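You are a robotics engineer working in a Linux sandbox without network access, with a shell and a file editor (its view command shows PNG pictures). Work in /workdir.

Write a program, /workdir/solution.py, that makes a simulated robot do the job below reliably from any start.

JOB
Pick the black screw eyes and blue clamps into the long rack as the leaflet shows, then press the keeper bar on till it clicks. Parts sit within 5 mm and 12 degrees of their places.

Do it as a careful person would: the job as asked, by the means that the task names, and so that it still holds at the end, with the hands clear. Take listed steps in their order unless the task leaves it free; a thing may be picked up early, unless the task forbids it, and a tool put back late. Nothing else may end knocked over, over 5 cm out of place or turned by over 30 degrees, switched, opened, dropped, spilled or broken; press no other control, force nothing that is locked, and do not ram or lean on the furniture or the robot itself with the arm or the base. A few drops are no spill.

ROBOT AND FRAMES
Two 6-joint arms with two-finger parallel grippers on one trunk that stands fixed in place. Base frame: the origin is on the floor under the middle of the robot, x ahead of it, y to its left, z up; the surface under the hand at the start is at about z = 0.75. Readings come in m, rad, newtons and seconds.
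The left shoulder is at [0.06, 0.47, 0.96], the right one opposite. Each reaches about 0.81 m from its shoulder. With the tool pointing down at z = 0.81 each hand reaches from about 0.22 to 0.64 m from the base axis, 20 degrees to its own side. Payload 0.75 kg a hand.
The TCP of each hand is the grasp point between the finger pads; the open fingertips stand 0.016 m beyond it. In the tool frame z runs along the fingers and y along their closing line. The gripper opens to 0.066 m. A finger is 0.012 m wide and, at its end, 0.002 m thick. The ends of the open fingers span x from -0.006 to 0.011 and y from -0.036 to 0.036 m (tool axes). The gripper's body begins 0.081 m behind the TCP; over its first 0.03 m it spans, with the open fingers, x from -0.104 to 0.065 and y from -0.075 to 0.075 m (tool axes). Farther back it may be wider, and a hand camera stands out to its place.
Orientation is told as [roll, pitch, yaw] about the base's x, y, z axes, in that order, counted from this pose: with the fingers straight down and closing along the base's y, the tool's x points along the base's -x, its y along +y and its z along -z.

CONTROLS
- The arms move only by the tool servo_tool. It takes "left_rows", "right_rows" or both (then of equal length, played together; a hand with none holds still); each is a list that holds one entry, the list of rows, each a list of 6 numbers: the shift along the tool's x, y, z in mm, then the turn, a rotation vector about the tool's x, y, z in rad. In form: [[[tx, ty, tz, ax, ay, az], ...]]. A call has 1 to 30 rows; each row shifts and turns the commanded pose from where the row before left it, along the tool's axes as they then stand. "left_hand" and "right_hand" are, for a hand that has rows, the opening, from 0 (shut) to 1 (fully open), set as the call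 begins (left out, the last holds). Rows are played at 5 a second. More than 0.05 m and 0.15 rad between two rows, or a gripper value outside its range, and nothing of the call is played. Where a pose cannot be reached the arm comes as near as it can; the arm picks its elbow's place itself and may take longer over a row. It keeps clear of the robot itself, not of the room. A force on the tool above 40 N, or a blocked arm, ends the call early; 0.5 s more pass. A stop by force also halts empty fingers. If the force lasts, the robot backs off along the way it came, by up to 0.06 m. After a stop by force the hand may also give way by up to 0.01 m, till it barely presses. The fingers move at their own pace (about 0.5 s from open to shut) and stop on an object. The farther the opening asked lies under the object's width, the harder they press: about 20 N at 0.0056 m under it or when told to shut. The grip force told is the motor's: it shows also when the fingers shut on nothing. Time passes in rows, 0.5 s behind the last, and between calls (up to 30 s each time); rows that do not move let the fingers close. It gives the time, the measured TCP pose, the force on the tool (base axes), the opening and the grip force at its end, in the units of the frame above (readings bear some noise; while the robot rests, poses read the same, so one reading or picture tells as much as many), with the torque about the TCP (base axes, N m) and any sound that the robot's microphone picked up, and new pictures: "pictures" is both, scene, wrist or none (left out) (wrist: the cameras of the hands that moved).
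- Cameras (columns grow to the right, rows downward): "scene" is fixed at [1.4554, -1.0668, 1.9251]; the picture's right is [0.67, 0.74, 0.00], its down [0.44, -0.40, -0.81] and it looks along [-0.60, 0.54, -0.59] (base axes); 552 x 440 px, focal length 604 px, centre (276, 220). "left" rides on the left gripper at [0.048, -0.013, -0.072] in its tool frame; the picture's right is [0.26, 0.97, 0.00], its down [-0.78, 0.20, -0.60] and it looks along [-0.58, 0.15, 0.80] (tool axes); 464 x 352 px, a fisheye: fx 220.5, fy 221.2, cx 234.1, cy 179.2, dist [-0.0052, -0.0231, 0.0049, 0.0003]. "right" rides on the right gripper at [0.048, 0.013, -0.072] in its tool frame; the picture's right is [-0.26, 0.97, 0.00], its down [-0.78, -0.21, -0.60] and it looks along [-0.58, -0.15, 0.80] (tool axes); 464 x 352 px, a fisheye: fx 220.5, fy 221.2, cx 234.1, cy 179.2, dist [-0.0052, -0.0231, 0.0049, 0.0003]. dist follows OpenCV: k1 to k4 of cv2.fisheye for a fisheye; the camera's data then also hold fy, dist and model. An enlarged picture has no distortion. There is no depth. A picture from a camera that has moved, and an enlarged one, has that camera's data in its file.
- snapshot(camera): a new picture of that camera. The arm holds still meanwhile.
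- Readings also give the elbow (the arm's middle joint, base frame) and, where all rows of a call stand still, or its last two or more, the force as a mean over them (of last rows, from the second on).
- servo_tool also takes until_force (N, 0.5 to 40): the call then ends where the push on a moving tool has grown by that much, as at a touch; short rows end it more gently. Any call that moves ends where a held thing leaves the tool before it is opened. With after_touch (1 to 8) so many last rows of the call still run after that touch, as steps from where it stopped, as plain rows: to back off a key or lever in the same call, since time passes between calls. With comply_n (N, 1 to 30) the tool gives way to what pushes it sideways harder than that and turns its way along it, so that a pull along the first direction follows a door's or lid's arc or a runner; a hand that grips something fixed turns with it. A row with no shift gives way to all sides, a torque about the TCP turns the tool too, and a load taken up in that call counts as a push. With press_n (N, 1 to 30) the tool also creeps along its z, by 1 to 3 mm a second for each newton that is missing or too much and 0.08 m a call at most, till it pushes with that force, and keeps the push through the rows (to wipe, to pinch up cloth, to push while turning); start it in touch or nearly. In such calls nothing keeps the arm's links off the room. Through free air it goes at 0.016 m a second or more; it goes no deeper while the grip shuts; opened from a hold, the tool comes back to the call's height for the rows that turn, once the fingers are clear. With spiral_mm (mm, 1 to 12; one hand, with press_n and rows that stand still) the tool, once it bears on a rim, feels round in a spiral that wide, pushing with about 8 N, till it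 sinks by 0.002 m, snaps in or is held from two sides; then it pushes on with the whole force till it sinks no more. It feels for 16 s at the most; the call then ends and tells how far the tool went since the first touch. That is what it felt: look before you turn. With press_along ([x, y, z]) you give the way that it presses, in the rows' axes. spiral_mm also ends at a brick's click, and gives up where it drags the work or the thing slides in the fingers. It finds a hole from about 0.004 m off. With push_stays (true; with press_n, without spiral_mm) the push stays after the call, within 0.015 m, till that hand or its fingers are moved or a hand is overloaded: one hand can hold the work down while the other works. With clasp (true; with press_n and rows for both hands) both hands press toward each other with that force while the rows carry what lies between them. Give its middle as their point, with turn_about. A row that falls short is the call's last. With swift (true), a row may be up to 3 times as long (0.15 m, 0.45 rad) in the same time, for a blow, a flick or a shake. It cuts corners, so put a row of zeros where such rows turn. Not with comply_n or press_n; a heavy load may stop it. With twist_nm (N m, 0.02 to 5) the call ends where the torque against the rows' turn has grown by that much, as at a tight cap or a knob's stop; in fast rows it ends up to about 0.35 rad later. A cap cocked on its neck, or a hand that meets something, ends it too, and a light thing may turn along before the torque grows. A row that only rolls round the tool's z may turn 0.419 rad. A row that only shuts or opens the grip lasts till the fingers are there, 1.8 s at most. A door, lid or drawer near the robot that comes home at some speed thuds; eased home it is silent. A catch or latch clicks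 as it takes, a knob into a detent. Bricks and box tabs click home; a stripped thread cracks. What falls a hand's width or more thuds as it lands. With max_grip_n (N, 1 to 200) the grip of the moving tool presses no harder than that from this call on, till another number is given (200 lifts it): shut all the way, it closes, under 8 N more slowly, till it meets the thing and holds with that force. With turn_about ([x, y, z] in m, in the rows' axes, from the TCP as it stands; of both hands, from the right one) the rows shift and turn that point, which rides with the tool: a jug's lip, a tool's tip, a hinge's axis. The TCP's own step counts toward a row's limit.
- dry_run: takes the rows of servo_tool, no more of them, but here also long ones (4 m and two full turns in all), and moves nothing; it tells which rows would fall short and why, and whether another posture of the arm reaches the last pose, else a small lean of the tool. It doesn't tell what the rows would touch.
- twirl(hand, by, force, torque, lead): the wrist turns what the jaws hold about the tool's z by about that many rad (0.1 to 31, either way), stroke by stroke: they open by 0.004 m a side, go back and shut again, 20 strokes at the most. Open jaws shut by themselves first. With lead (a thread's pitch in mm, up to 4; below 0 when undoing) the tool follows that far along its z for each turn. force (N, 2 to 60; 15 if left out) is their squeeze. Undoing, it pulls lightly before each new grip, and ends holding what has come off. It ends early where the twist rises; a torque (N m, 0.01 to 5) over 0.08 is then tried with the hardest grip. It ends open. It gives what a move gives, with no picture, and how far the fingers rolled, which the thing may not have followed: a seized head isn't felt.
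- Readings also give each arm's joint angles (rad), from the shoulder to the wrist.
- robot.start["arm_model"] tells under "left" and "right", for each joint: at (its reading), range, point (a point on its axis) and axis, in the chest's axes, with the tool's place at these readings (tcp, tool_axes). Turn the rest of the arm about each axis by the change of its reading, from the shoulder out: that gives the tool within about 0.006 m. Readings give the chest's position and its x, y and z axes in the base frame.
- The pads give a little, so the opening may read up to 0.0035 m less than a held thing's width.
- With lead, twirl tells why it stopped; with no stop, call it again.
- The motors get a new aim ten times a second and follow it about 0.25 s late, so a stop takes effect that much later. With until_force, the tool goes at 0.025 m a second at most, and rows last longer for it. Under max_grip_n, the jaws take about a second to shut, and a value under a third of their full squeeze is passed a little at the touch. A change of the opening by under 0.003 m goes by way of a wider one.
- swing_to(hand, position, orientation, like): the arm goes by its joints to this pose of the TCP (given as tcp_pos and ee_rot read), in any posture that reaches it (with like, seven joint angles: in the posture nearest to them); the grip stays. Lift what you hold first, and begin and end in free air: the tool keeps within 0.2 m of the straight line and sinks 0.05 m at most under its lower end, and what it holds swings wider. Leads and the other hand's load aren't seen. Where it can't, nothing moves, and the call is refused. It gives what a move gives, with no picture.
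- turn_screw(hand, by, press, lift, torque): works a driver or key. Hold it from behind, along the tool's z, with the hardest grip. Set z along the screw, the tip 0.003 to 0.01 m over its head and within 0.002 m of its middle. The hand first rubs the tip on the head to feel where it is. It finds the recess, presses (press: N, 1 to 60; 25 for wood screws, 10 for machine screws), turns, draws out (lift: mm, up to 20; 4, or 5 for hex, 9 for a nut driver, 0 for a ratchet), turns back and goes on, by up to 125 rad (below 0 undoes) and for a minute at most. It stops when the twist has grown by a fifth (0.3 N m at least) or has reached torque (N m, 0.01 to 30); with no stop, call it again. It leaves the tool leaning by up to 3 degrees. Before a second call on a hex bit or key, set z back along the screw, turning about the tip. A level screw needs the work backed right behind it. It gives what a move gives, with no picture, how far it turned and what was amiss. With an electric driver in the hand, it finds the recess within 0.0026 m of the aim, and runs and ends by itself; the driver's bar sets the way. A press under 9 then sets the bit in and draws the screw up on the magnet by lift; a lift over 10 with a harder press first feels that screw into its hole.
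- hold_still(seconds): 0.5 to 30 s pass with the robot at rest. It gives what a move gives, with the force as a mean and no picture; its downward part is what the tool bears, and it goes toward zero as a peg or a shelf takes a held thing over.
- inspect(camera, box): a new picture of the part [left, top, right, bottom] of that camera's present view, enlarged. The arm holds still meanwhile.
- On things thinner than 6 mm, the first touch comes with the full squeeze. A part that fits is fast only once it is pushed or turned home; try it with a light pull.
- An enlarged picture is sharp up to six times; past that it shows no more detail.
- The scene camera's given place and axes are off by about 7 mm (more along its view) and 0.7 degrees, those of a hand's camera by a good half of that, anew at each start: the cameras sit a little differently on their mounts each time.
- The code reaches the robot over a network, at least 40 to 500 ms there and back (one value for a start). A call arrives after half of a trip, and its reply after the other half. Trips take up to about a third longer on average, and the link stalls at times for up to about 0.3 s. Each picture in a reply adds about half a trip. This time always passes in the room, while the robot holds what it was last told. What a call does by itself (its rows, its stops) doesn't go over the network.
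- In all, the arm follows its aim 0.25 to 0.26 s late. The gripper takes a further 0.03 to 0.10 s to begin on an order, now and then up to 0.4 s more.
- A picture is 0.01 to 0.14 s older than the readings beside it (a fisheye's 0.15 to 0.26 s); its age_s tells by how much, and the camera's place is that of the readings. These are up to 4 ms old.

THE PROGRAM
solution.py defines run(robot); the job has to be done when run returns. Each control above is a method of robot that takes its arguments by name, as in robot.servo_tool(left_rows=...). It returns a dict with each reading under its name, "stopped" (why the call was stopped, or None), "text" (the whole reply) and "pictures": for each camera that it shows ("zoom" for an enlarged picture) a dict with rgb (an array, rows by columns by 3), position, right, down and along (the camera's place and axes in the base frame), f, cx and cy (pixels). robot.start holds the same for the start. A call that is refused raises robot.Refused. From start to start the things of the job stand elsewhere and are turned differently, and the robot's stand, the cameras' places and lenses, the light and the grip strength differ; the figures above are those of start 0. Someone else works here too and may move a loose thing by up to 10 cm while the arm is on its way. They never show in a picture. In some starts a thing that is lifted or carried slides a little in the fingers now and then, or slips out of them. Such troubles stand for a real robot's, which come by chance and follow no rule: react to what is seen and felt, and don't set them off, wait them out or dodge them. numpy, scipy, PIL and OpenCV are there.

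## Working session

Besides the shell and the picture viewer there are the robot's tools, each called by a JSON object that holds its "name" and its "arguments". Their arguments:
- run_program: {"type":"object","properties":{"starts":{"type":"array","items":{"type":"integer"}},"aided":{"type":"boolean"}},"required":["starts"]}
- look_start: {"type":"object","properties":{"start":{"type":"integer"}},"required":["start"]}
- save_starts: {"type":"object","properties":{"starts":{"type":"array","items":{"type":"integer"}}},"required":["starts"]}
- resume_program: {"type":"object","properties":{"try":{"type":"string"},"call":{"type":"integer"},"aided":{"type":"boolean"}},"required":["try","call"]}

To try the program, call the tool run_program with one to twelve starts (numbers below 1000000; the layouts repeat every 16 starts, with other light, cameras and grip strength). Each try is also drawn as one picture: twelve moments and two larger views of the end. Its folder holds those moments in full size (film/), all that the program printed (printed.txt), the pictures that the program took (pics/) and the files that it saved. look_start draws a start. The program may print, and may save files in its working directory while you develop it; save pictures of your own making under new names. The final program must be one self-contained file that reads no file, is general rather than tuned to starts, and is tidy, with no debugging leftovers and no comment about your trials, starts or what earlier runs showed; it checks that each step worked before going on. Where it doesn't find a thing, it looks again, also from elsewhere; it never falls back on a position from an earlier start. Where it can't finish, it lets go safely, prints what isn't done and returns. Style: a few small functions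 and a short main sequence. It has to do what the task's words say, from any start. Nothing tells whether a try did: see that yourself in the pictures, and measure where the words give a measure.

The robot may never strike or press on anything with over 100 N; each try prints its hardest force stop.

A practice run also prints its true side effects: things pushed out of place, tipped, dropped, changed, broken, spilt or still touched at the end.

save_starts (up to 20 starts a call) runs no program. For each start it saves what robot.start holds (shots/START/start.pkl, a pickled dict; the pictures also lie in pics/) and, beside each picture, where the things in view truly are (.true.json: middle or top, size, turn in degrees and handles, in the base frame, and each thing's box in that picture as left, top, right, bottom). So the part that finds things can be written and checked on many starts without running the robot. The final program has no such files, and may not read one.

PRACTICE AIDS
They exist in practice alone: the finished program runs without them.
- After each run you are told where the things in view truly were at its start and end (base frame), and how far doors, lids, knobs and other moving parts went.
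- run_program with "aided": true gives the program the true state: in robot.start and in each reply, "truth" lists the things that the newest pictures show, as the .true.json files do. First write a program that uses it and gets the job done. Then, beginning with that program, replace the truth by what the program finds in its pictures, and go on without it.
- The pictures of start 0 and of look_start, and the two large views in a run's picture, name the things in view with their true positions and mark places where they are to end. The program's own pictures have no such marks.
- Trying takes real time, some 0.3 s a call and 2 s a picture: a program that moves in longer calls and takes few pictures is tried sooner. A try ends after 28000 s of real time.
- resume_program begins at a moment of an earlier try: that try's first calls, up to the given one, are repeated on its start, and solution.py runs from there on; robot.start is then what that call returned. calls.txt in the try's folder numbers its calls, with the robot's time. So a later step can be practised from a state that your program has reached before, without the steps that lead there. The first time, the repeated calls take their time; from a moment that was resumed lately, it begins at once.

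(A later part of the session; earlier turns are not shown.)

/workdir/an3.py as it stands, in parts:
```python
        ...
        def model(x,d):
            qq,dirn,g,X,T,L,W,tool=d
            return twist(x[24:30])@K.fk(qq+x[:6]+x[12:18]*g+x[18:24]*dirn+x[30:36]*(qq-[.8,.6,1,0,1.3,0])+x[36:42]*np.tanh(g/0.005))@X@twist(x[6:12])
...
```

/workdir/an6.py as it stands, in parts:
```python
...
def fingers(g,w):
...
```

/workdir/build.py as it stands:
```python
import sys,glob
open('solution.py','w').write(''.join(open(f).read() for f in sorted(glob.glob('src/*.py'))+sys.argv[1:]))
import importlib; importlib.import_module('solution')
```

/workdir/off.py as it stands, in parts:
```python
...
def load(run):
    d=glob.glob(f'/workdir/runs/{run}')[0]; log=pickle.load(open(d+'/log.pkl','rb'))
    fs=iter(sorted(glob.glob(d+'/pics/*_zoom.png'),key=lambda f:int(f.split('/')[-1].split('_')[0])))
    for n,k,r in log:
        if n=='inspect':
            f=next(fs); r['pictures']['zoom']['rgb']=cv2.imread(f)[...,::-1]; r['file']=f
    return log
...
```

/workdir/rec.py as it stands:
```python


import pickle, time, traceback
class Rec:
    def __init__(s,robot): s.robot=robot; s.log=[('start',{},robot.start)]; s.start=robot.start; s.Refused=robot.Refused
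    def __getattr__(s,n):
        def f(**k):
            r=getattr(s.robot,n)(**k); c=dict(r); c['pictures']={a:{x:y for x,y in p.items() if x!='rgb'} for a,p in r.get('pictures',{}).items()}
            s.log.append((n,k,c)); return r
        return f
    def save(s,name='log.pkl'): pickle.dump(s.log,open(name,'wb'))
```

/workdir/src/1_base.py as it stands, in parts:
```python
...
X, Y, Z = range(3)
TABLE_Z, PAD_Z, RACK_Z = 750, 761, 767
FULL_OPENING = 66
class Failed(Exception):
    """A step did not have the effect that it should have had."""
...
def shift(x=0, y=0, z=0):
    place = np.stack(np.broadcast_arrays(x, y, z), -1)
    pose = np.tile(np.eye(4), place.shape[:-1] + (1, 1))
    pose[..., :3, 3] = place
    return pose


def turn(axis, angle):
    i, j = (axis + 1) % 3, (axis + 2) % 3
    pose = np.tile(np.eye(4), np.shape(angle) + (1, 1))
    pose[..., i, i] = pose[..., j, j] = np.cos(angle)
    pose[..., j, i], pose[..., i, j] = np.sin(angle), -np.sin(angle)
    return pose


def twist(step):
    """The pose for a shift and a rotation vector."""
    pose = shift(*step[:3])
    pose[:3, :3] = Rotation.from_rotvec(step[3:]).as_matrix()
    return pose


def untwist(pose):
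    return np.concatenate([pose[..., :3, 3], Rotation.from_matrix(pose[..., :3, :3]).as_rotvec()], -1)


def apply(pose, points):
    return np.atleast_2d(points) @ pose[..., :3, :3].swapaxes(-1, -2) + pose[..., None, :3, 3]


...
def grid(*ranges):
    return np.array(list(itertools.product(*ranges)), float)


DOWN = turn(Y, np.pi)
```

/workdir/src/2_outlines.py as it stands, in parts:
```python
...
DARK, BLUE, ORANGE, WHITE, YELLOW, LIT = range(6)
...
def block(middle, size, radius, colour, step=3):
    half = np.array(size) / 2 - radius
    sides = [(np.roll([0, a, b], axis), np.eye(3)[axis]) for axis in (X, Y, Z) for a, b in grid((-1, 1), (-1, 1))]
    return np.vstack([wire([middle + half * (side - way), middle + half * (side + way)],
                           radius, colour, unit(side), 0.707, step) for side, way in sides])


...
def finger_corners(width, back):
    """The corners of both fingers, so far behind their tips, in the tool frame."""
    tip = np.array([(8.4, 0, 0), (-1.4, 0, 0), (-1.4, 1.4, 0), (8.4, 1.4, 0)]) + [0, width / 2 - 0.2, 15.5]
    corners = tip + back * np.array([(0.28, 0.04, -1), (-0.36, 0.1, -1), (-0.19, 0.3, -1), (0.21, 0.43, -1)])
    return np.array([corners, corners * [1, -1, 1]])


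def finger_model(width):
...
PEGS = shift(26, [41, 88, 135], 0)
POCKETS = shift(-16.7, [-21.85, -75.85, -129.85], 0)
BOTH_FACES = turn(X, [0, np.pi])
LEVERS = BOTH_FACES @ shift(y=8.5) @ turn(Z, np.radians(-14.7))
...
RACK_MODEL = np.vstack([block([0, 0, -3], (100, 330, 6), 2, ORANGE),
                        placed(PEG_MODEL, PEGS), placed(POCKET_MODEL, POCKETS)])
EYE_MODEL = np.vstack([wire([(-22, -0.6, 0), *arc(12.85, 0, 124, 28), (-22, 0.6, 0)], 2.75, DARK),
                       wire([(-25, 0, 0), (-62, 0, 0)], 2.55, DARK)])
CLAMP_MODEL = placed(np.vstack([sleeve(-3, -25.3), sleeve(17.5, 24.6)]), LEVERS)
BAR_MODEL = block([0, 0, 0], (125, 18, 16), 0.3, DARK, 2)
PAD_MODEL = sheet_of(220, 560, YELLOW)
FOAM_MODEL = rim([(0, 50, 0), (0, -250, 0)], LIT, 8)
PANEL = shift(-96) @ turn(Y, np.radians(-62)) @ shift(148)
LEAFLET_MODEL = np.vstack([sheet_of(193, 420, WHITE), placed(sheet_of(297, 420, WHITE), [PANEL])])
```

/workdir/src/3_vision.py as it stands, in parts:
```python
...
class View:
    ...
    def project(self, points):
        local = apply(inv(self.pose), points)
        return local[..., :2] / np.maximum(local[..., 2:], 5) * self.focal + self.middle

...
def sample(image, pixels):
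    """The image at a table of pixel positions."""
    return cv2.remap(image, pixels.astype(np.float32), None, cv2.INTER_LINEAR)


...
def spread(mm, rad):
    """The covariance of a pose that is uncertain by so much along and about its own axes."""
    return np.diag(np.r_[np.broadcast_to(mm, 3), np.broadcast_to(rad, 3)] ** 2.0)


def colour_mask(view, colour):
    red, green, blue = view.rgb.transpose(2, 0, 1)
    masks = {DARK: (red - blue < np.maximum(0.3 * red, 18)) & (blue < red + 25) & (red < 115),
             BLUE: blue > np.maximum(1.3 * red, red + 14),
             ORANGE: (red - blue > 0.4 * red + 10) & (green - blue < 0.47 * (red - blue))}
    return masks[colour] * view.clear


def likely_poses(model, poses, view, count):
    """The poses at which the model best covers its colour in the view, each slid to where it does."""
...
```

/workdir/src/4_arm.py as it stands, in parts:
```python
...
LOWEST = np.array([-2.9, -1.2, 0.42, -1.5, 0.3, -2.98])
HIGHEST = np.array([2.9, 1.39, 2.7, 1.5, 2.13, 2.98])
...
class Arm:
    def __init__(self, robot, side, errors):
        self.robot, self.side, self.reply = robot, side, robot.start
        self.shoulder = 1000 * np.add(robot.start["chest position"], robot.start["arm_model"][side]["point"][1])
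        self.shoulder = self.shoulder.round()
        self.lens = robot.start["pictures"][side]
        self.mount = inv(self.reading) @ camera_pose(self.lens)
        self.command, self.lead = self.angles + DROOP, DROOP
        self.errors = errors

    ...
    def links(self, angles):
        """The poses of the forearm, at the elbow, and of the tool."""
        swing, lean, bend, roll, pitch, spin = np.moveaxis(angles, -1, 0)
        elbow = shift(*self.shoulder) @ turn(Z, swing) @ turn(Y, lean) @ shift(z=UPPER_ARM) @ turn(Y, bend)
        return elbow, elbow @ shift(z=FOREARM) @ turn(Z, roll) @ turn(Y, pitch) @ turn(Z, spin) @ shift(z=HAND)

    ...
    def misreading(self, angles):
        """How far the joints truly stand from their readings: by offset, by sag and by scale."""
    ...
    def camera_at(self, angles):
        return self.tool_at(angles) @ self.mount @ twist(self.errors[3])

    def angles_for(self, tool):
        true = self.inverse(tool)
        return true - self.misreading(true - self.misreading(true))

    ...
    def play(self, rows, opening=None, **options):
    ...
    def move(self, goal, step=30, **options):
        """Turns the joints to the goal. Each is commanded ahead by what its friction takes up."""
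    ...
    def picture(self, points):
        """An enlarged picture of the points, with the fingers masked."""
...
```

```bash
cd /workdir; cat > src/5_kinds.py <<'E'


# ---------------------------------------------------------------- the parts

FINGERTIP = shift(3.5, 0, 15.5)
GRIP = np.dtype([("tool", float, (4, 4)), ("shut", float, (4, 4)), ("opening", float), ("cost", float)])


def grips(places, opening, depths, pitches, rolls, round_bar=False, cost=0):
    """Tool poses in a part's frame, before and after the fingers have shut and squared the part up."""
    depth, pitch, roll = grid(depths, np.radians(pitches), np.radians(rolls)).T
    square = shift(z=4.9 * abs(np.sin(pitch)) - depth) @ turn(Y, pitch) @ turn(X, np.pi) @ inv(FINGERTIP)
    table = np.zeros((len(places), len(depth)), GRIP)
    table["tool"] = places[:, None] @ turn(X, roll) @ square
    table["shut"] = table["tool"] if round_bar else places[:, None] @ square
    table["opening"] = opening
    table["cost"] = cost + (depth - depths[0]) ** 2 + 10 * pitch ** 2 + (10 if round_bar else 40) * roll ** 2
    return table.ravel()


@dataclass(eq=False)
class Kind:
    name: str
    count: int
    model: np.ndarray
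    blob: tuple  # greatest width and least area of its colour, seen from above
    rolls: tuple  # how it may lie, in degrees about its length
    boxes: list  # poses and sizes that enclose it
    grips: np.ndarray
    seats: np.ndarray  # in the rack's frame
    heights: tuple  # over its seat: free of everything, and just over what guides it
    play: float


@dataclass(eq=False)
class Thing:
    kind: Kind
    pose: np.ndarray

    @property
    def points(self):
        return apply(self.pose, self.kind.model[:, :3])

    @property
    def middle(self):
        return self.points.mean(0)


BOTH_WAYS = turn(Z, [0, np.pi])
EYE = Kind("black screw eye", 3, EYE_MODEL, (18, 150), (0, -40, 40),
           [(shift(), (31, 31, 5.5)), (shift(-41), (53, 6, 5.5))],
           grips(shift([-35]), 14, (2.7, 1.7, 0.7), range(-40, 41, 10), range(-45, 46, 9), True),
           PEGS @ shift(z=10.75), (60, 12), 2)
CLAMP = Kind("blue clamp", 3, CLAMP_MODEL, (36, 50), (0, -30, 30, -60, 60, 90),
             [(lever, (51, 4, 12)) for lever in LEVERS],
             grips(LEVERS @ BOTH_FACES @ shift(-18), 11, (0.5, -1), range(-40, 21, 10), range(-30, 31, 10)),
             POCKETS @ shift(-0.8, 0, 6), (25, 9), 1.3)
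BAR = Kind("keeper bar", 1, BAR_MODEL, (42, 1100), (0,),
           [(shift(), (125, 18, 16))],
           grips(BOTH_WAYS @ shift(8), 27, (4, 2), range(-30, 31, 10), range(-10, 11, 5)),
           PEGS[1] @ shift(z=58) @ BOTH_WAYS, (20, 6), 1)
KINDS = EYE, CLAMP, BAR
E
cat > src/6_cell.py <<'E'


# ---------------------------------------------------------------- what is known of the workplace

ARM_ERRORS = np.array([[0.025, 0.025, 0.025, 0.04, 0.04, 0.04], [0, 0.03, 0.03, 0.25, 0.25, 0],
                       [0.008, 0.015, 0.015, 0.015, 0.015, 0.003], [4, 4, 4, 0.007, 0.007, 0.007]]).ravel()
DRIFT = np.r_[0.15, 0.15, 0.0007, np.tile(np.pad(np.full(6, 0.0002), (0, 18)), 2)]


class Cell:
    def __init__(self, robot):
        self.state = np.zeros(3 + 2 * len(ARM_ERRORS))  # the rack's x, y and yaw, then each arm's errors
        self.covariance = np.diag(np.r_[0, 0, 0, ARM_ERRORS, ARM_ERRORS] ** 2)
        self.arms = [Arm(robot, side, errors)
                     for side, errors in zip(("left", "right"), self.state[3:].reshape(2, 4, 6))]
        self.things = []
        self.furniture = {"table": (shift(450, 0, TABLE_Z - 100), (900, 2000, 200))}

    @property
    def rack(self):
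        return shift(*self.state[:2], RACK_Z) @ turn(Z, self.state[2])

    def reset_rack(self, pose):
        self.state[:3] = *pose[:2, 3], np.arctan2(pose[Y, X], pose[X, X])
        self.covariance[:3, :3] += np.diag([10, 10, 0.04]) ** 2

    def learn(self, arm, view, model, where):
        """Kalman update of the state from a model whose pose, where(), follows from that state."""
        angles = arm.angles
        expected = inv(where()) @ arm.camera_at(angles)
        nudged = []
        for i in range(len(self.state)):
            self.state[i] += 1e-5
            nudged.append(expected @ inv(arm.camera_at(angles)) @ where())
            self.state[i] -= 1e-5
        slope = untwist(np.array(nudged)).T / 1e-5
        prior = slope @ self.covariance @ slope.T + spread(0.25, 0.001)
        found = fit(model, where(), [view], prior, min(2 + 2.5 * np.sqrt(prior[:3, :3].trace()), 25))
        if found.matched < 25 or found.share < 0.35:
            return False
        gain = self.covariance @ slope.T @ inv(prior)
        self.state += gain @ untwist(inv(where()) @ found.pose)
        self.covariance -= gain @ (prior - found.covariance) @ gain.T
        view.pose = arm.camera_at(angles)
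        return True

    def look(self, arm, points, margin):
        view = arm.picture((np.atleast_2d(points)[:, None] + margin * grid((-1, 1), (-1, 1), [0])).reshape(-1, 3))
        self.covariance += np.diag(DRIFT ** 2)
        view.shows_rack = self.learn(arm, view, RACK_MODEL, lambda: self.rack)
        return view

    def obstacles(self, without):
        rack = [(shift(z=-3), (100, 330, 6)), *((pocket @ shift(z=1), (62, 44, 3)) for pocket in POCKETS)]
        for peg in PEGS:
            rack += [(peg @ shift(z=25), (12, 12, 54)), (peg @ shift(z=4), (32, 32, 8)),
                     (peg @ shift(-56, 0, 7), (6, 18, 14))]
        boxes = [*self.furniture.values(), *((self.rack @ pose, size) for pose, size in rack)]
        boxes += [(thing.pose @ pose, size) for thing in self.things if thing is not without
                  for pose, size in thing.kind.boxes]
        return boxes

    def free_seats(self, thing):
        seats = self.rack @ thing.kind.seats
        return np.array([seat for seat in seats if all(norm((other.pose - seat)[:3, 3]) > 20
                                                       for other in self.things if other is not thing)])

    def is_seated(self, thing):
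        errors = untwist(inv(self.rack @ thing.kind.seats) @ thing.pose)
        return any((norm(errors[:, :3] * [1, 1, 2], axis=1) < 3.8) & (norm(errors[:, 3:], axis=1) < 0.11))

    def loose(self, kind):
        return [thing for thing in self.things if thing.kind is kind and not self.is_seated(thing)]

    def missing(self, kind):
        return kind.count - sum(thing.kind is kind and self.is_seated(thing) for thing in self.things)


# ---------------------------------------------------------------- planning

BODY = np.vstack([grid((-76, -40, 0, 37), (-47, 0, 47), [-109], [36]), grid((-60, 0), [0], (-150, -195), [42])])
BODY_GUARD = np.array([(4, 22, -21, 54), (4, -22, -21, 54), (-6, 35, -107, 81), (-6, -35, -107, 81)])
TRUNK = (shift(-60, 0, 726), (400, 2000, 200))
LEANS = np.array([twist([0, 0, 0, x, y, 0]) for x, y in grid(*[np.linspace(-0.6, 0.6, 7)] * 2)])


def overlap(middles, radii, boxes):
    """The squared depths to which each set of balls sinks into the boxes."""
    total = np.zeros(middles.shape[:-2])
    for pose, size in boxes:
        x, y, z = np.moveaxis(abs((middles - pose[:3, 3]) @ pose[:3, :3]) - np.divide(size, 2), -1, 0)
        total += np.maximum(radii - np.maximum(np.maximum(x, y), z), 0).max(-1) ** 2
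    return total


def intrusion(cell, arm, angles, opening, thing=None, margin=0):
    """How badly the arm, in each of these postures, would meet anything but the thing."""
    balls = [BODY]
    for back in (0, 4, 9, 16, 25, 36, 50, 70):
        corners = finger_corners(opening, back)
        points = np.vstack([*corners, corners[:, 2:].mean(1)])
        balls.append(np.insert(points, 3, 0.08 * back + margin, 1))
    if arm.hold is not None and margin:
        balls.append(np.insert(apply(arm.hold, arm.load.kind.model[::6, :3]), 3, 4 + margin, 1))
    balls = np.vstack(balls)
    elbow, tool = arm.links(angles + arm.misreading(angles))
    boxes = cell.obstacles(thing or arm.load)
    return (overlap(apply(tool, balls[:, :3]), balls[:, 3], boxes)
            + overlap(apply(elbow, grid([0], [0], range(0, 301, 30))), 38, cell.furniture.values())
            + overlap(apply(arm.links(angles)[1], BODY_GUARD[:, :3]), BODY_GUARD[:, 3], [TRUNK]) / 4)


def effort(cell, arm, tools, opening, thing=None, spin_slack=0):
    """What each tool pose costs in lean and in closeness to other things; infinite if out of reach."""
    angles = arm.angles_for(tools)
    lean = np.arccos(np.clip(-tools[..., Z, Z], -1, 1))
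    fine = (abs(angles - angles.clip(LOWEST, HIGHEST)) <= [0, 0, 0, 0, 0, spin_slack]).all(-1) & (lean < 1)
    cost = np.full(fine.shape, np.inf)
    cost[fine] = 10 * lean[fine] ** 2 + 2 * intrusion(cell, arm, angles[fine], opening, thing)
    return cost


def grip_efforts(cell, arm, thing, poses, table, stage):
    """The effort of each grip (columns) on the thing in each of the poses (rows)."""
    cost = np.zeros((len(poses), len(table)))
    for opening in np.unique(table["opening"]):
        some = table["opening"] == opening
        cost[:, some] = effort(cell, arm, poses[:, None] @ table[stage][some], opening, thing, 0.2 * (stage == "tool"))
    return cost


@dataclass
class Plan:
    cost: float
    arm: Arm
    grip: np.void
    target: np.ndarray


def cheapest_move(cell, thing, start, targets, extra=0):
    """The best arm, grip and target for moving the thing on from the start pose."""
    plans = []
    for arm in cell.arms:
        table = thing.kind.grips
        taking = table["cost"] + grip_efforts(cell, arm, thing, start[None], table, "tool")[0]
        best = np.argsort(taking)[:120]
        cost = taking[best] + grip_efforts(cell, arm, thing, targets, table[best], "shut") + np.reshape(extra, (-1, 1))
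        target, grip = np.unravel_index(cost.argmin(), cost.shape)
        plans.append(Plan(cost.min(), arm, table[best[grip]], targets[target]))
    return min(plans, key=lambda plan: plan.cost)


def plan_move(cell, thing):
    return cheapest_move(cell, thing, thing.pose, cell.free_seats(thing))


# ---------------------------------------------------------------- moving

def travel(cell, arm, tool, **options):
    """Takes the arm to a tool pose, by a detour where the straight way is not free."""
    start, goal = arm.angles, arm.angles_for(tool).clip(LOWEST, HIGHEST)
    opening = max(arm.width, options.get("opening", 0))
    stops = [goal]
    if intrusion(cell, arm, np.linspace(start, goal, 21)[1:-1], opening, margin=6).sum() > 10:
        detours = np.random.default_rng(0).normal(size=(90, 6)) * np.linspace(0, 0.4, 90)[:, None]
        vias = ((start + goal) / 2 + detours * [1, 1, 1, 0.3, 0.7, 3]).clip(LOWEST, HIGHEST)
        ways = np.vstack([np.linspace(start, vias, 11)[1:], np.linspace(vias, goal, 11)[1:-1]])
        stops.insert(0, vias[np.argmin(intrusion(cell, arm, ways, opening, margin=6).sum(0) + 40 * norm(detours, axis=1))])
    for stop in stops:
        if not arm.move(stop, **options):
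            raise Failed(f"the {arm.side} arm was stopped on its way: {arm.reply['stopped']}")


def settle(arm, tool, tolerance, tries=6):
    """Repeats a short move until the fingertips are within the tolerance along x, y and z."""
    goal = arm.angles_for(tool).clip(LOWEST - 0.03, HIGHEST + 0.02)
    for _ in range(tries):
        if not arm.move(goal, step=6):
            raise Failed(f"the {arm.side} arm was stopped: {arm.reply['stopped']}")
        if norm(((arm.tool - tool) @ FINGERTIP)[:3, 3] / tolerance) < 1:
            return True
    return False


def overhead(arm, x, y, z=1110):
    """A tool pose from which the camera looks straight ahead and down."""
    return shift(x, y, z) @ turn(Z, -0.26 * np.sign(arm.shoulder[Y])) @ DOWN


def park(cell, arm):
    pose = overhead(arm, 250, 1.2 * arm.shoulder[Y] + 60 if arm.side == "left" else -370, 1120)
    if norm((arm.tool - pose)[:3, 3]) > 40:
        travel(cell, arm, pose)


def make_way(cell, arm):
    for other in cell.arms:
        if other is not arm:
            park(cell, other)


def aim(cell, arm, spot, attitude, offset, **options):
    """Brings the spot to the offset in the tool's frame, with the tool near the given attitude."""
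    make_way(cell, arm)
    turned = np.block([[attitude[:3, :3], np.zeros((3, 1))], [0, 0, 0, 1]])
    yaws = np.linspace(-3, 3, 21)
    tools = shift(*spot) @ LEANS[:, None] @ turn(Z, yaws) @ turned @ shift(*np.negative(offset))
    cost = effort(cell, arm, tools, FULL_OPENING) + 3 * yaws ** 2
    travel(cell, arm, tools[np.unravel_index(cost.argmin(), cost.shape)], **options)
E
cat > src/7_find.py <<'E'


# ---------------------------------------------------------------- finding things

AREA = np.stack(np.meshgrid(np.arange(150, 720, 1.5), np.arange(-450, 650, 1.5), [PAD_Z + 3], indexing="ij"), -1)[:, :, 0]


def disc(width):
    return cv2.getStructuringElement(cv2.MORPH_ELLIPSE, (round(width / 3) * 2 + 1,) * 2)


def blobs(view, colour, widest, least_area):
    """The middles of the patches of a colour, seen from above, that are narrow and large enough."""
    mask = (sample(colour_mask(view, colour), view.project(AREA)) > 0.5).astype(np.uint8)
    unseen = sample(view.clear, view.project(AREA)) < 0.5
    mask[cv2.dilate(cv2.erode(mask | unseen, disc(widest)), disc(widest + 6)) > 0] = 0
    count, labels = cv2.connectedComponents(cv2.dilate(mask, disc(21 if colour == BLUE else 6)))
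    patches = (AREA[(labels == label) & (mask > 0)] for label in range(1, count))
    return [patch.mean(0) for patch in patches if len(patch) * 1.5 ** 2 > least_area]


def face_up(pose):
    return pose if pose[Z, Z] > 0 else pose @ BOTH_FACES[1]


def identify(kind, spot, views):
    """The part of this kind that the views show near the spot, if any."""
    yaw, roll = grid(np.radians(range(0, 360, 10)), np.radians(kind.rolls)).T
    poses = shift(*spot) @ turn(Z, yaw) @ turn(X, roll) @ shift(*-kind.model[:, :3].mean(0))
    guesses = [pose for view in views for pose in likely_poses(kind.model, poses, view, 5)]
    found = best_fit(kind.model, guesses, views, spread(8, 0.15), 7)
    return Thing(kind, face_up(found.pose)) if found.matched > 35 and found.share > 0.45 else None


def find_rack(cell, arm):
    for x, y in ((370, 120), (300, 60), (430, 60), (370, -20), (370, 220)):
        make_way(cell, arm)
        travel(cell, arm, overhead(arm, x, y if arm.side == "left" else y - 150))
        view = arm.picture(grid((250, 640), (-300, 420), [RACK_Z]))
        mask = cv2.morphologyEx(sample(colour_mask(view, ORANGE), view.project(AREA)), cv2.MORPH_OPEN, disc(40)) > 0.5
        if mask.any():
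            poses = shift(*np.median(AREA[mask], 0)[:2], RACK_Z) @ turn(Z, np.radians(range(0, 180, 3)))
            guesses = likely_poses(RACK_MODEL[RACK_MODEL[:, 11] == ORANGE], poses, view, 1)[0] @ BOTH_WAYS
            found = best_fit(RACK_MODEL, guesses, [view], spread(10, 0.05), 15)
            if found.share > 0.4:
                cell.reset_rack(found.pose)
                if cell.look(arm, apply(cell.rack, RACK_MODEL[:, :3]), 15).shows_rack:
                    return
    raise Failed("the rack was not found")


def find_furniture(cell, views):
    """Locates what the arms must keep clear of: the leaflet, the pad, and the foam and trays behind it."""
    def search(model, z, xs, ys, loose):
        guesses = shift(*(grid(xs, ys, [z]) + [*cell.state[:2], 0]).T)
        return best_fit(model, guesses, views, spread([50, loose, 1], [0.003, 0.003, 0.1]), 25, 1.2).pose

    leaflet = search(LEAFLET_MODEL, TABLE_Z + 2, (-110, -50, 10), range(-700, -440, 50), 50)
    cell.furniture["leaflet"] = leaflet @ PANEL @ shift(z=-25), (300, 424, 54)
    pad = search(PAD_MODEL, PAD_Z, (-110, -50, 10), (-60, 0, 60), 50)
    cell.furniture["pad"] = pad @ shift(z=-20), (220, 560, 40)
    x, y = pad[:2, 3] - cell.state[:2]
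    foam = search(FOAM_MODEL, FOAM_Z, (x + 145, x + 175), [y], 1)
    cell.furniture["foam"] = foam @ shift(200, -180, -30), (400, 550, 60)
    cell.furniture["trays"] = foam @ shift(27, 300, -38), (100, 330, 60)


def calibrate(cell, arm):
    """Shows the arm's camera the rack from several sides, and its own fingers."""
    spot = apply(cell.rack, [-10, 0.1 * arm.shoulder[Y], 0])[0]
    for yaw, distance, opening in ((0, 170, 50), (1.1, 120, 35), (2.2, 140, 20), (-1.2, 130, 35)):
        aim(cell, arm, spot, turn(Z, -yaw * np.sign(arm.shoulder[Y])) @ DOWN, (0, 0, distance), opening=opening)
        cell.look(arm, apply(cell.rack, RACK_MODEL[:, :3]), 10)
        view = cell.look(arm, apply(arm.tool, np.vstack(finger_corners(arm.width, 0))), 22)
        view.clear[4:-4, 4:-4] = 1
        cell.learn(arm, view, finger_model(arm.width), lambda: arm.tool)


def note_things(cell, arm, view):
    """Takes a closer picture of every patch that may be a part and is not known yet."""
    for kind in KINDS:
        for spot in blobs(view, kind.model[0, 11], *kind.blob):
            known = [thing.middle for thing in cell.things if thing.kind is kind]
            if spot[X] < cell.state[X] + 170 and all(norm((spot - middle)[:2]) > 22 for middle in known):
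                thing = identify(kind, spot, [cell.look(arm, spot, 75)])
                if thing and all(norm(thing.middle - middle) > 20 for middle in known):
                    cell.things.append(thing)


def survey(cell, wander=(0, 0)):
    """Looks over the whole table from above."""
    left, right = cell.arms
    views = []
    for arm, x, y in ((right, -150, -190), (right, -30, -190), (left, -30, 60), (left, -150, 60),
                      (left, -150, 300), (left, -30, 300)):
        x, y = cell.state[:2] + (x, y) + wander
        make_way(cell, arm)
        travel(cell, arm, overhead(arm, max(x, 220), y), opening=0)
        views.append(cell.look(arm, [(x - 50, y - 210, PAD_Z), (x - 50, y + 210, PAD_Z), (x + 260, y, PAD_Z)], 0))
        note_things(cell, arm, views[-1])
    return views


def get_bearings(cell):
    for arm in cell.arms:
        arm.move(arm.angles_for(overhead(arm, *arm.tool[:2, 3])), opening=0)
    find_rack(cell, cell.arms[0])
    find_furniture(cell, survey(cell))
    for arm in cell.arms:
        calibrate(cell, arm)
E
cat > src/8_job.py <<'E'


# ---------------------------------------------------------------- the job

def examine(cell, arm, thing, attitude):
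    """Locates the thing closely, from two sides."""
    views = []
    for offset in ((25, 55 * np.sign(arm.shoulder[Y]), 95), (30, 0, 85)):
        aim(cell, arm, thing.middle, attitude, offset, opening=45)
        views.append(cell.look(arm, thing.points, 30))
    found = identify(thing.kind, thing.middle, views)
    if not found:
        cell.things.remove(thing)
        raise Failed(f"a {thing.kind.name} is no longer where it was")
    thing.pose = found.pose
    return views


def check_hold(cell, arm, also=np.zeros((0, 3))):
    """Measures how the part sits in the fingers."""
    thing = arm.load
    thing.pose = arm.tool @ arm.hold
    view = cell.look(arm, np.vstack([thing.points, also]), 25)
    found = fit(thing.kind.model, arm.tool @ arm.hold, [view], spread([4, 1.5, 1.5], [0.06, 0.06, 0.05]), 6)
    if found.share < 0.45:
        raise Failed(f"the {thing.kind.name} is not in the fingers")
    thing.pose, arm.hold = found.pose, inv(arm.tool) @ found.pose
    return view


def pick(cell, arm, thing, grip, views):
    travel(cell, arm, thing.pose @ grip["tool"] @ shift(z=-45), opening=grip["opening"])
    settle(arm, thing.pose @ grip["tool"] @ shift(z=-22), (3, 3, 6))
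    view = cell.look(arm, thing.points, 25)
    thing.pose = fit(thing.kind.model, thing.pose, [view], spread([3, 3, 0.5], [0.01, 0.01, 0.03]), 4).pose
    tool = thing.pose @ grip["tool"]
    settle(arm, tool @ shift(z=-13), (1.5, 1.5, 4))
    settle(arm, tool, (3, 3, 1.2), 4)
    arm.play(np.zeros((3, 6)), opening=0)
    arm.load, arm.hold = thing, inv(grip["shut"])
    settle(arm, shift(z=30) @ arm.tool, 10)
    check_hold(cell, arm)


def misfit(thing, target):
    return norm((thing.points - apply(target, thing.kind.model[:, :3]))[:, :2], axis=1).max()


def place(cell, arm, target):
    thing, seat = arm.load, inv(cell.rack) @ target
    high, low = thing.kind.heights

    def over(height):
        return shift(z=height) @ cell.rack @ seat @ inv(arm.hold)

    travel(cell, arm, over(high + 15))
    check_hold(cell, arm, apply(target, thing.kind.model[:, :3]))
    settle(arm, over(high), (2, 2, 6))
    for _ in range(6):
        settle(arm, over(low), (1, 1, 4))
        settle(arm, over(-1.5), 10)
        check_hold(cell, arm)
        if misfit(thing, cell.rack @ seat) < thing.kind.play:
            break


def let_go(arm, opening):
    arm.play(np.zeros((3, 6)), opening=opening)
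    arm.load = arm.hold = None
    arm.move(arm.angles_for(arm.tool @ shift(z=-45)).clip(LOWEST, HIGHEST), step=10)


def transfer(cell, thing):
    plan = plan_move(cell, thing)
    views = examine(cell, plan.arm, thing, thing.pose @ plan.grip["tool"])
    plan = plan_move(cell, thing)
    make_way(cell, plan.arm)
    pick(cell, plan.arm, thing, plan.grip, views)
    place(cell, plan.arm, plan.target)
    let_go(plan.arm, plan.grip["opening"])
    examine(cell, plan.arm, thing, plan.arm.tool)
E
sed -i 's/^TABLE_Z, PAD_Z, RACK_Z = 750, 761, 767/TABLE_Z, PAD_Z, RACK_Z, FOAM_Z = 750, 761, 767, 790/' src/1_base.py
sed -i 's/^        self.errors = errors/        self.errors = errors\n        self.load = self.hold = None  # what the fingers hold, and its pose in the tool frame/' src/4_arm.py
cat > dev.py <<'E'

_out=None; _depth=[0]; _robot=[None]; FITS=[]
def say(*a):
    if _out: print(f'[{len(_robot[0].log)-1}]'+' '*_depth[0],*a,file=_out,flush=True)
def fmt(v):
    if isinstance(v,np.ndarray) and v.shape==(4,4):
        T=v if v[2,2]>-0.3 else v@DOWN
        return '<%.1f %.1f %.1f|%.1f %.1f %.1f>'%(*T[:3,3],*Rotation.from_matrix(T[:3,:3]).as_euler('ZYX',degrees=True))
    if isinstance(v,Thing): return v.kind.name.split()[-1]+fmt(v.pose)
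    if isinstance(v,Kind): return v.name.split()[-1]
    if isinstance(v,Arm): return v.side[0].upper()
    if isinstance(v,Fit): return 'fit%s n%.0f s%.2f'%(fmt(v.pose),v.matched,v.share)
    if isinstance(v,Plan): return 'plan %.1f %s grip%s to%s'%(v.cost,fmt(v.arm),fmt(v.grip['tool']@FINGERTIP@turn(X,np.pi)),fmt(v.target))
    if isinstance(v,(bool,np.bool_,str,int)) or v is None: return str(v)
    if isinstance(v,float): return '%.2f'%v
    if isinstance(v,np.ndarray) and v.size<7: return str(v.round(1))
    return ''
def trace(name,after=None,enter=False):
    if name not in globals(): return
    f=globals()[name]
    def g(*a,**k):
        if enter: say(name,*filter(None,map(fmt,a)))
        _depth[0]+=1; t=time.process_time(); n=len(_robot[0].log)
        try: r=f(*a,**k)
        except Failed as e: say(name,'FAILED',e); raise
        finally: _depth[0]-=1
        t=time.process_time()-t
        if after or not enter: say(name,after(r,a,len(_robot[0].log)-n) if after else fmt(r),'cpu%.0f'%t if t>2 else '')
        return r
    globals()[name]=g
_fit=fit; _best=best_fit; _inbest=[0]
def fit(model,guess,views,*a):
    r=_fit(model,guess,views,*a)
    if not _inbest[0]: FITS.append((len(_robot[0].log)-1,model,r,[(v,v.pose) for v in views])); del FITS[:-KEEP]
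    return r
def best_fit(model,guesses,views,*a):
    _inbest[0]=1; r=_best(model,guesses,views,*a); _inbest[0]=0; FITS.append((len(_robot[0].log)-1,model,r,[(v,v.pose) for v in views])); return r
KEEP=6
def last(i=-1): return 'n%.0f s%.2f'%(FITS[i][2].matched,FITS[i][2].share)
for n in ('transfer','pick','place','calibrate','survey','let_go','press_home','recover'): trace(n,enter=True)
trace('plan_move'); trace('misfit',lambda r,a,n:'%.2f %s'%(r,fmt(inv(a[1])@a[0].pose)))
trace('identify',lambda r,a,n:f'{fmt(a[0])} {fmt(a[1])} {"ok" if r else "NO"} {fmt(FITS[-1][2])}')
trace('settle',lambda r,a,n:f'{r} x{n} z{a[1][2,3]:.0f} {fmt(((a[0].tool-a[1])@FINGERTIP)[:3,3])}')
trace('check_hold',lambda r,a,n:f'w{a[1].width:.1f} grip{fmt(inv(a[1].hold)@FINGERTIP@turn(X,np.pi))} {last()} rack {last(-2)}')
trace('find_rack',lambda r,a,n:fmt(a[0].rack)+last())
trace('find_furniture',lambda r,a,n:' '.join(k+fmt(v[0] if k!='leaflet' else v[0]@shift(z=25)@inv(PANEL)) for k,v in a[0].furniture.items() if k in('leaflet','pad','foam')))
def dev(robot,body,out='out.txt'):
    global _out
    live=not hasattr(type(robot),'replay'); robot=_robot[0]=Rec(robot) if live else robot; _out=open(out,'w')
    try: body(robot)
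    except Exception: say(traceback.format_exc()); print('EXC',traceback.format_exc()[-300:]) if live else 0
    finally:
        if live: robot.save()
E
cat > e9.py <<'E'
def body(robot):
    global cell
    cell=Cell(robot); get_bearings(cell); say('rack',fmt(cell.rack))
    for kind in (EYE,CLAMP):
        for thing in cell.loose(kind):
            transfer(cell,thing); say('SEATED',cell.is_seated(thing),fmt(inv(cell.rack)@thing.pose))
    thing=cell.loose(BAR)[0]
    plan = plan_move(cell, thing)
    views = examine(cell, plan.arm, thing, thing.pose @ plan.grip["tool"])
    plan = plan_move(cell, thing); arm=plan.arm
    pick(cell, plan.arm, thing, plan.grip, views)
    place(cell, plan.arm, plan.target)
    for f in (5,10,15,20,25,30):
        arm.play(np.zeros((8,6)),press_n=f); say(f,[l for l in arm.reply['text'].split('\n') if not l.startswith(('left_','right_','chest'))],arm.reply[arm.side+'_contact_force'],fmt(arm.tool))
        check_hold(cell,arm); misfit(thing,cell.rack@BAR.seats[0])
    let_go(arm,30); examine(cell,arm,thing,arm.tool)
def run(robot): dev(robot,body)
E
python build.py rec.py dev.py e9.py
```

```text
(no output)
```

{"name": "run_program", "arguments": {"starts": [5], "aided": true}}

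```text
start 5: the program ran to its end; ended at 208 s after 148 calls; force stops 0; side effects: none; picture: runs/014_start5/film.png
truly, at the start (base frame, m): peg rack middle [0.427, 0.17, 0.789], turned -88.0 degrees; black screw eye middle [0.31, 0.431, 0.764], turned 106.0 degrees; black screw eye middle [0.301, 0.307, 0.764], turned -67.0 degrees; black screw eye middle [0.281, 0.059, 0.764], turned -47.0 degrees; blue spring clamp middle [0.412, -0.03, 0.767], turned 22.0 degrees; blue spring clamp middle [0.292, -0.043, 0.767], turned 5.0 degrees; blue spring clamp middle [0.343, -0.098, 0.767], turned 150.0 degrees; keeper bar middle [0.465, 0.091, 0.775], turned -88.0 degrees; clamp lever middle [0.294, -0.059, 0.767], turned to -0.0 degrees (shut 0.0, open 27.0); clamp lever middle [0.35, -0.083, 0.767], turned to -0.0 degrees (shut 0.0, open 27.0); clamp lever middle [0.418, -0.045, 0.767], turned to -0.0 degrees (shut 0.0, open 27.0); test pad middle [0.379, 0.169, 0.755], turned -88.0 degrees; clamp tray middle [0.562, 0.41, 0.766], turned -90.0 degrees; eye tray middle [0.562, 0.565, 0.766], turned -90.0 degrees; rack leaflet middle [0.373, -0.385, 0.883], turned -91.0 degrees
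truly, at the end (base frame, m): peg rack middle [0.427, 0.17, 0.789], turned -88.0 degrees; black screw eye middle [0.426, 0.305, 0.778], turned -180.0 degrees; black screw eye middle [0.426, 0.259, 0.778], turned -180.0 degrees; black screw eye middle [0.427, 0.212, 0.778], turned -180.0 degrees; blue spring clamp middle [0.412, -0.03, 0.767], turned 22.0 degrees; blue spring clamp middle [0.292, -0.043, 0.767], turned 5.0 degrees; blue spring clamp middle [0.343, -0.098, 0.767], turned 150.0 degrees; keeper bar middle [0.465, 0.091, 0.775], turned -88.0 degrees; test pad middle [0.379, 0.169, 0.755], turned -88.0 degrees; clamp tray middle [0.562, 0.41, 0.766], turned -90.0 degrees; rack leaflet middle [0.373, -0.385, 0.883], turned -91.0 degrees; eye tray middle [0.562, 0.565, 0.766], turned -90.0 degrees; clamp lever middle [0.418, -0.045, 0.767], turned to -0.0 degrees (shut 0.0, open 27.0); clamp lever middle [0.294, -0.059, 0.767], turned to -0.0 degrees (shut 0.0, open 27.0); clamp lever middle [0.35, -0.083, 0.767], turned to -0.0 degrees (shut 0.0, open 27.0); spring clamp middle [0.697, 0.041, 0.796], turned 60.0 degrees
truly, parts that move: clamp lever turns from 0 (shut) to 27 (open) degrees: -0 at the start, -0 to -0 on the way, -0 at the end; clamp lever turns from 0 (shut) to 27 (open) degrees: -0 at the start, -0 to -0 on the way, -0 at the end; clamp lever turns from 0 (shut) to 27 (open) degrees: -0 at the start, -0 to -0 on the way, -0 at the end; clamp lever turns from 0 (shut) to 27 (open) degrees: -0 at the start, -0 to -0 on the way, -0 at the end; clamp lever turns from 0 (shut) to 27 (open) degrees: -0 at the start, -0 to -0 on the way, -0 at the end; clamp lever turns from 0 (shut) to 27 (open) degrees: -0 at the start, -0 to -0 on the way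, -0 at the end
EXC ses[:, None] @ table[stage][some], opening, thing, 0.2 * (stage == "tool"))
                                      ~~~~~~~~~~~~~~~^~~~~~~~~~~~~~~~~~~~
ValueError: matmul: Input operand 1 has a mismatch in its core dimension 0, with gufunc signature (n?,k),(k,m?)->(n?,m?) (size 4 is different from 1)
```

```bash
cd /workdir; cat runs/014_start5/out.txt | cut -c1-260
```

```text
[6] find_rack <435.4 173.0 767.0|0.8 0.0 0.0>n608 s0.90 
[6] survey
[10]  identify eye [281.2  52.4 764. ] ok fit<272.9 56.3 774.1|130.5 0.1 10.0> n111 s0.88 
[11]  identify eye [298.1 -72.5 764. ] NO fit<289.6 -74.6 767.6|38.5 7.8 38.2> n26 s0.20 
[12]  identify eye [ 291.6 -212.4  764. ] NO fit<290.0 -209.3 761.9|80.5 0.6 38.5> n4 s0.03 
[13]  identify clamp [296.2 -72.2 764. ] ok fit<299.5 -71.9 768.9|3.5 4.8 0.9> n67 s0.74 
[16]  identify eye [294.5 -65.  764. ] NO fit<277.8 -66.4 763.5|-172.4 0.2 -0.4> n18 s0.14 
[17]  identify eye [ 288.  -199.6  764. ] NO fit<287.8 -204.4 763.3|89.5 -1.8 -38.7> n5 s0.04 
[18]  identify eye [ 352.1 -108.   764. ] NO fit<343.1 -100.0 763.4|168.7 8.0 -61.8> n23 s0.21 
[19]  identify clamp [ 354.2 -110.   764. ] ok fit<349.9 -107.1 766.0|148.7 0.5 -0.9> n68 s0.76 
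[23]  identify eye [302.2 327.5 764. ] ok fit<297.7 338.5 762.8|111.9 -2.5 3.0> n113 s0.90 
[24]  identify eye [321.1 422.4 764. ] ok fit<322.9 416.5 762.3|-74.7 1.2 -1.2> n120 s0.95 
[25]  identify eye [519.4 514.8 764. ] NO fit<519.6 523.3 760.6|89.9 0.1 68.7> n25 s0.27 
[26]  identify bar [474.   94.5 764. ] ok fit<469.1 99.0 773.1|91.0 0.5 1.1> n148 s0.97 
[29]  identify eye [274.9  76.7 764. ] ok fit<265.9 86.1 766.7|133.2 1.0 -5.5> n108 s0.86 
[30]  identify eye [422.6 -24.5 764. ] NO fit<412.4 -44.9 765.3|26.2 9.5 40.3> n24 s0.20 
[31]  identify eye [509.7 552.1 764. ] ok fit<507.2 566.7 764.7|90.0 -0.0 56.1> n46 s0.52 
[32]  identify eye [510.6 420.2 764. ] ok fit<512.7 453.1 757.8|97.8 -11.4 55.4> n47 s0.50 
[33]  identify clamp [418.8 -24.9 764. ] ok fit<417.3 -30.2 767.1|22.0 0.3 2.0> n88 s0.86 
[34]  identify bar [475.6  73.5 764. ] ok fit<470.4 96.3 769.3|91.5 0.2 2.2> n102 s0.91 
[37]  identify eye [522.  617.9 764. ] ok fit<507.7 576.7 765.0|-89.9 -0.3 -56.5> n44 s0.47 
[38]  identify clamp [526.  591.9 764. ] NO fit<512.0 608.4 764.3|-81.7 12.2 -55.7> n24 s0.35 
[39]  identify clamp [564.5 639.3 764. ] NO fit<541.4 639.3 764.2|6.2 -4.6 95.7> n20 s0.21 
[42]  identify eye [536.3 586.7 764. ] ok fit<514.2 568.8 759.6|-87.8 5.5 -68.7> n41 s0.49 
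[42] find_furniture leaflet<375.0 -404.9 752.0|-1.4 0.0 0.0> pad<380.5 174.1 740.3|1.7 0.2 0.3> foam<740.2 -6.0 759.8|-0.0 0.0 0.0> 
[42] calibrate L
[54] calibrate R
[67] rack <430.4 176.3 767.0|2.7 0.0 0.0>
[67] transfer eye<272.9 56.3 774.1|130.5 0.1 10.0>
[67]  plan_move plan 0.3 L grip<-35.0 0.0 -2.7|0.0 0.0 -0.0> to<454.5 218.4 777.8|2.7 0.0 0.0> 
[73]  identify eye [282.4  45.3 774.1] ok fit<271.7 80.0 764.5|133.8 0.1 -1.0> n188 s0.75 
[73]  plan_move plan 0.0 L grip<-35.0 0.0 -2.7|0.0 0.0 -0.0> to<455.1 217.9 777.8|2.7 0.0 0.0> 
[73]  pick L eye<271.7 80.0 764.5|133.8 0.1 -1.0>
[75]   settle True x1 z799 [-1.7 -1.1 -1.3] 
[78]   settle True x2 z790 [-0.4 -0.1 -1.3] 
[79]   settle True x1 z777 [ 0.2 -0.3  1. ] 
[81]   settle True x1 z808 [ 0.8 -0.9  0.1] 
[82]   check_hold w5.2 grip<-35.2 0.2 -3.7|-2.3 -1.3 -0.8> n82 s0.89 rack n122 s0.98 
[82]  place L <455.1 217.9 777.8|2.7 0.0 0.0>
[84]   check_hold w5.2 grip<-35.2 0.1 -3.8|-2.3 -1.6 -1.0> n88 s0.94 rack n441 s0.87 
[85]   settle True x1 z849 [-1.1  1.1 -0.1] 
[86]   settle True x1 z801 [-0.5  0.5 -0.2] 
[87]   settle True x1 z788 [ 0.6 -0.4  2.6] 
[88]   check_hold w5.2 grip<-35.3 0.5 -4.0|-3.0 -2.1 -0.6> n69 s0.74 rack n191 s0.69 
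[88]   misfit 1.07 <0.6 -0.2 1.4|0.7 0.2 -0.5> 
[88]  let_go L 14.00
[94]  identify eye [441.2 216.8 779.2] ok fit<455.4 218.3 778.7|2.3 -0.2 -1.2> n196 s0.78 
[94] SEATED True <26.3 41.0 11.7|-0.6 -0.2 -1.2>
[94] transfer eye<297.7 338.5 762.8|111.9 -2.5 3.0>
[94]  plan_move plan 6.7 L grip<-35.0 0.0 0.2|0.0 10.0 -0.0> to<452.7 265.2 777.8|2.8 0.0 0.0> 
[98]  identify eye [303.1 325.1 762.2] ok fit<293.4 331.9 763.0|114.1 0.0 -3.8> n217 s0.87 
[98]  plan_move plan 1.6 L grip<-35.0 0.0 -1.7|0.0 0.0 -0.0> to<452.6 265.0 777.8|2.8 0.0 0.0> 
[98]  pick L eye<293.4 331.9 763.0|114.1 0.0 -3.8>
[100]   settle True x1 z799 [-2.3  0.9 -1.5] 
[102]   settle True x1 z790 [-0.4  0.2  0.1] 
[103]   settle True x1 z777 [-0.2 -0.7  0.7] 
[105]   settle True x1 z808 [0.4 0.5 1.3] 
[106]   check_hold w5.0 grip<-35.0 0.1 -2.6|-2.1 -1.6 -0.9> n88 s0.95 rack n62 s0.77 
[106]  place L <452.6 265.0 777.8|2.8 0.0 0.0>
[108]   check_hold w5.0 grip<-34.9 0.1 -3.1|-2.4 -2.7 -1.7> n82 s0.88 rack n440 s0.82 
[109]   settle True x1 z850 [0.5 0.1 0.1] 
[110]   settle True x1 z802 [ 0.2 -0.2 -0.1] 
[111]   settle True x1 z788 [ 0.1 -0.3  3.2] 
[112]   check_hold w5.0 grip<-35.1 0.3 -3.6|-2.9 -2.9 -1.5> n71 s0.76 rack n154 s0.55 
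[112]   misfit 0.66 <0.1 -0.3 2.0|0.3 0.2 -0.1> 
[112]  let_go L 14.00
[118]  identify eye [438.2 263.8 779.8] ok fit<452.6 264.4 778.2|2.0 -0.6 -2.3> n192 s0.77 
[118] SEATED True <26.0 87.3 11.2|-0.8 -0.6 -2.3>
[118] transfer eye<322.9 416.5 762.3|-74.7 1.2 -1.2>
[118]  plan_move plan 1.8 L grip<-35.0 0.0 -0.8|-0.0 -10.0 -0.0> to<450.3 312.0 777.8|2.8 0.0 0.0> 
[123]  identify eye [319.1 430.5 762.6] ok fit<316.2 410.1 763.3|-72.8 0.7 -2.1> n223 s0.89 
[123]  plan_move plan 1.4 L grip<-35.0 0.0 -1.7|0.0 0.0 -0.0> to<450.3 312.0 777.8|2.8 0.0 0.0> 
[123]  pick L eye<316.2 410.1 763.3|-72.8 0.7 -2.1>
[125]   settle True x1 z800 [-0.9 -0.2  0.1] 
[127]   settle True x1 z791 [ 0.1  0.  -0.2] 
[128]   settle True x1 z778 [ 0.5  0.5 -0.4] 
[130]   settle True x1 z808 [ 1.7 -0.3  1.4] 
[131]   check_hold w5.0 grip<-35.2 0.2 -3.3|-2.0 -1.5 -0.5> n88 s0.95 rack n0 s0.00 
[131]  place L <450.3 312.0 777.8|2.8 0.0 0.0>
[134]   check_hold w5.0 grip<-35.3 -0.0 -4.0|-2.3 -2.8 -0.8> n78 s0.83 rack n402 s0.78 
[135]   settle True x1 z849 [-0.  -0.8  0.2] 
[137]   settle True x2 z801 [-0.4  0.3 -1.4] 
[138]   settle True x1 z788 [ 2.7 -1.   3.8] 
[139]   check_hold w5.0 grip<-35.4 0.2 -3.7|-2.7 -2.8 -1.1> n70 s0.75 rack n136 s0.57 
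[139]   misfit 3.00 <2.5 -1.0 2.4|0.6 -0.6 -0.1> 
[140]   settle True x1 z801 [ 0.  -0.6  0.5] 
[141]   settle True x1 z788 [ 1.6 -0.7  2.8] 
[142]   check_hold w5.0 grip<-35.4 0.3 -3.4|-2.9 -2.5 -1.2> n70 s0.75 rack n129 s0.55 
[142]   misfit 1.66 <1.5 -0.7 1.5|0.0 -0.6 -0.1> 
[142]  let_go L 14.00
[148]  identify eye [437.5 310.5 779.1] ok fit<452.2 310.8 778.6|1.8 -0.1 -0.9> n202 s0.80 
[148] SEATED True <27.5 134.1 11.6|-1.0 -0.1 -0.9>
[148] transfer eye<265.9 86.1 766.7|133.2 1.0 -5.5>
[148] Traceback (most recent call last):
  File "solution.py", line 938, in dev
    try: body(robot)
         ~~~~^^^^^^^
  File "solution.py", line 947, in body
    transfer(cell,thing); say('SEATED',cell.is_seated(thing),fmt(inv(cell.rack)@thing.pose))
    ~~~~~~~~^^^^^^^^^^^^
  File "solution.py", line 912, in g
    try: r=f(*a,**k)
           ~^^^^^^^^
  File "solution.py", line 870, in transfer
    plan = plan_move(cell, thing)
  File "solution.py", line 912, in g
    try: r=f(*a,**k)
           ~^^^^^^^^
  File "solution.py", line 631, in plan_move
    return cheapest_move(cell, thing, thing.pose, cell.free_seats(thing))
  File "solution.py", line 624, in cheapest_move
    cost = taking[best] + grip_efforts(cell, arm, thing, targets, table[best], "shut") + np.reshape(extra, (-1, 1))
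                          ~~~~~~~~~~~~^^^^^^^^^^^^^^^^^^^^^^^^^^^^^^^^^^^^^^^^^^^^^^^^
  File "solution.py", line 605, in grip_efforts
    cost[:, some] = effort(cell, arm, poses[:, None] @ table[stage][some], opening, thing, 0.2 * (stage == "tool"))
                                      ~~~~~~~~~~~~~~~^~~~~~~~~~~~~~~~~~~~
ValueError: matmul: Input operand 1 has a mismatch in its core dimension 0, with gufunc signature (n?,k),(k,m?)->(n?,m?) (size 4 is different from 1)
```

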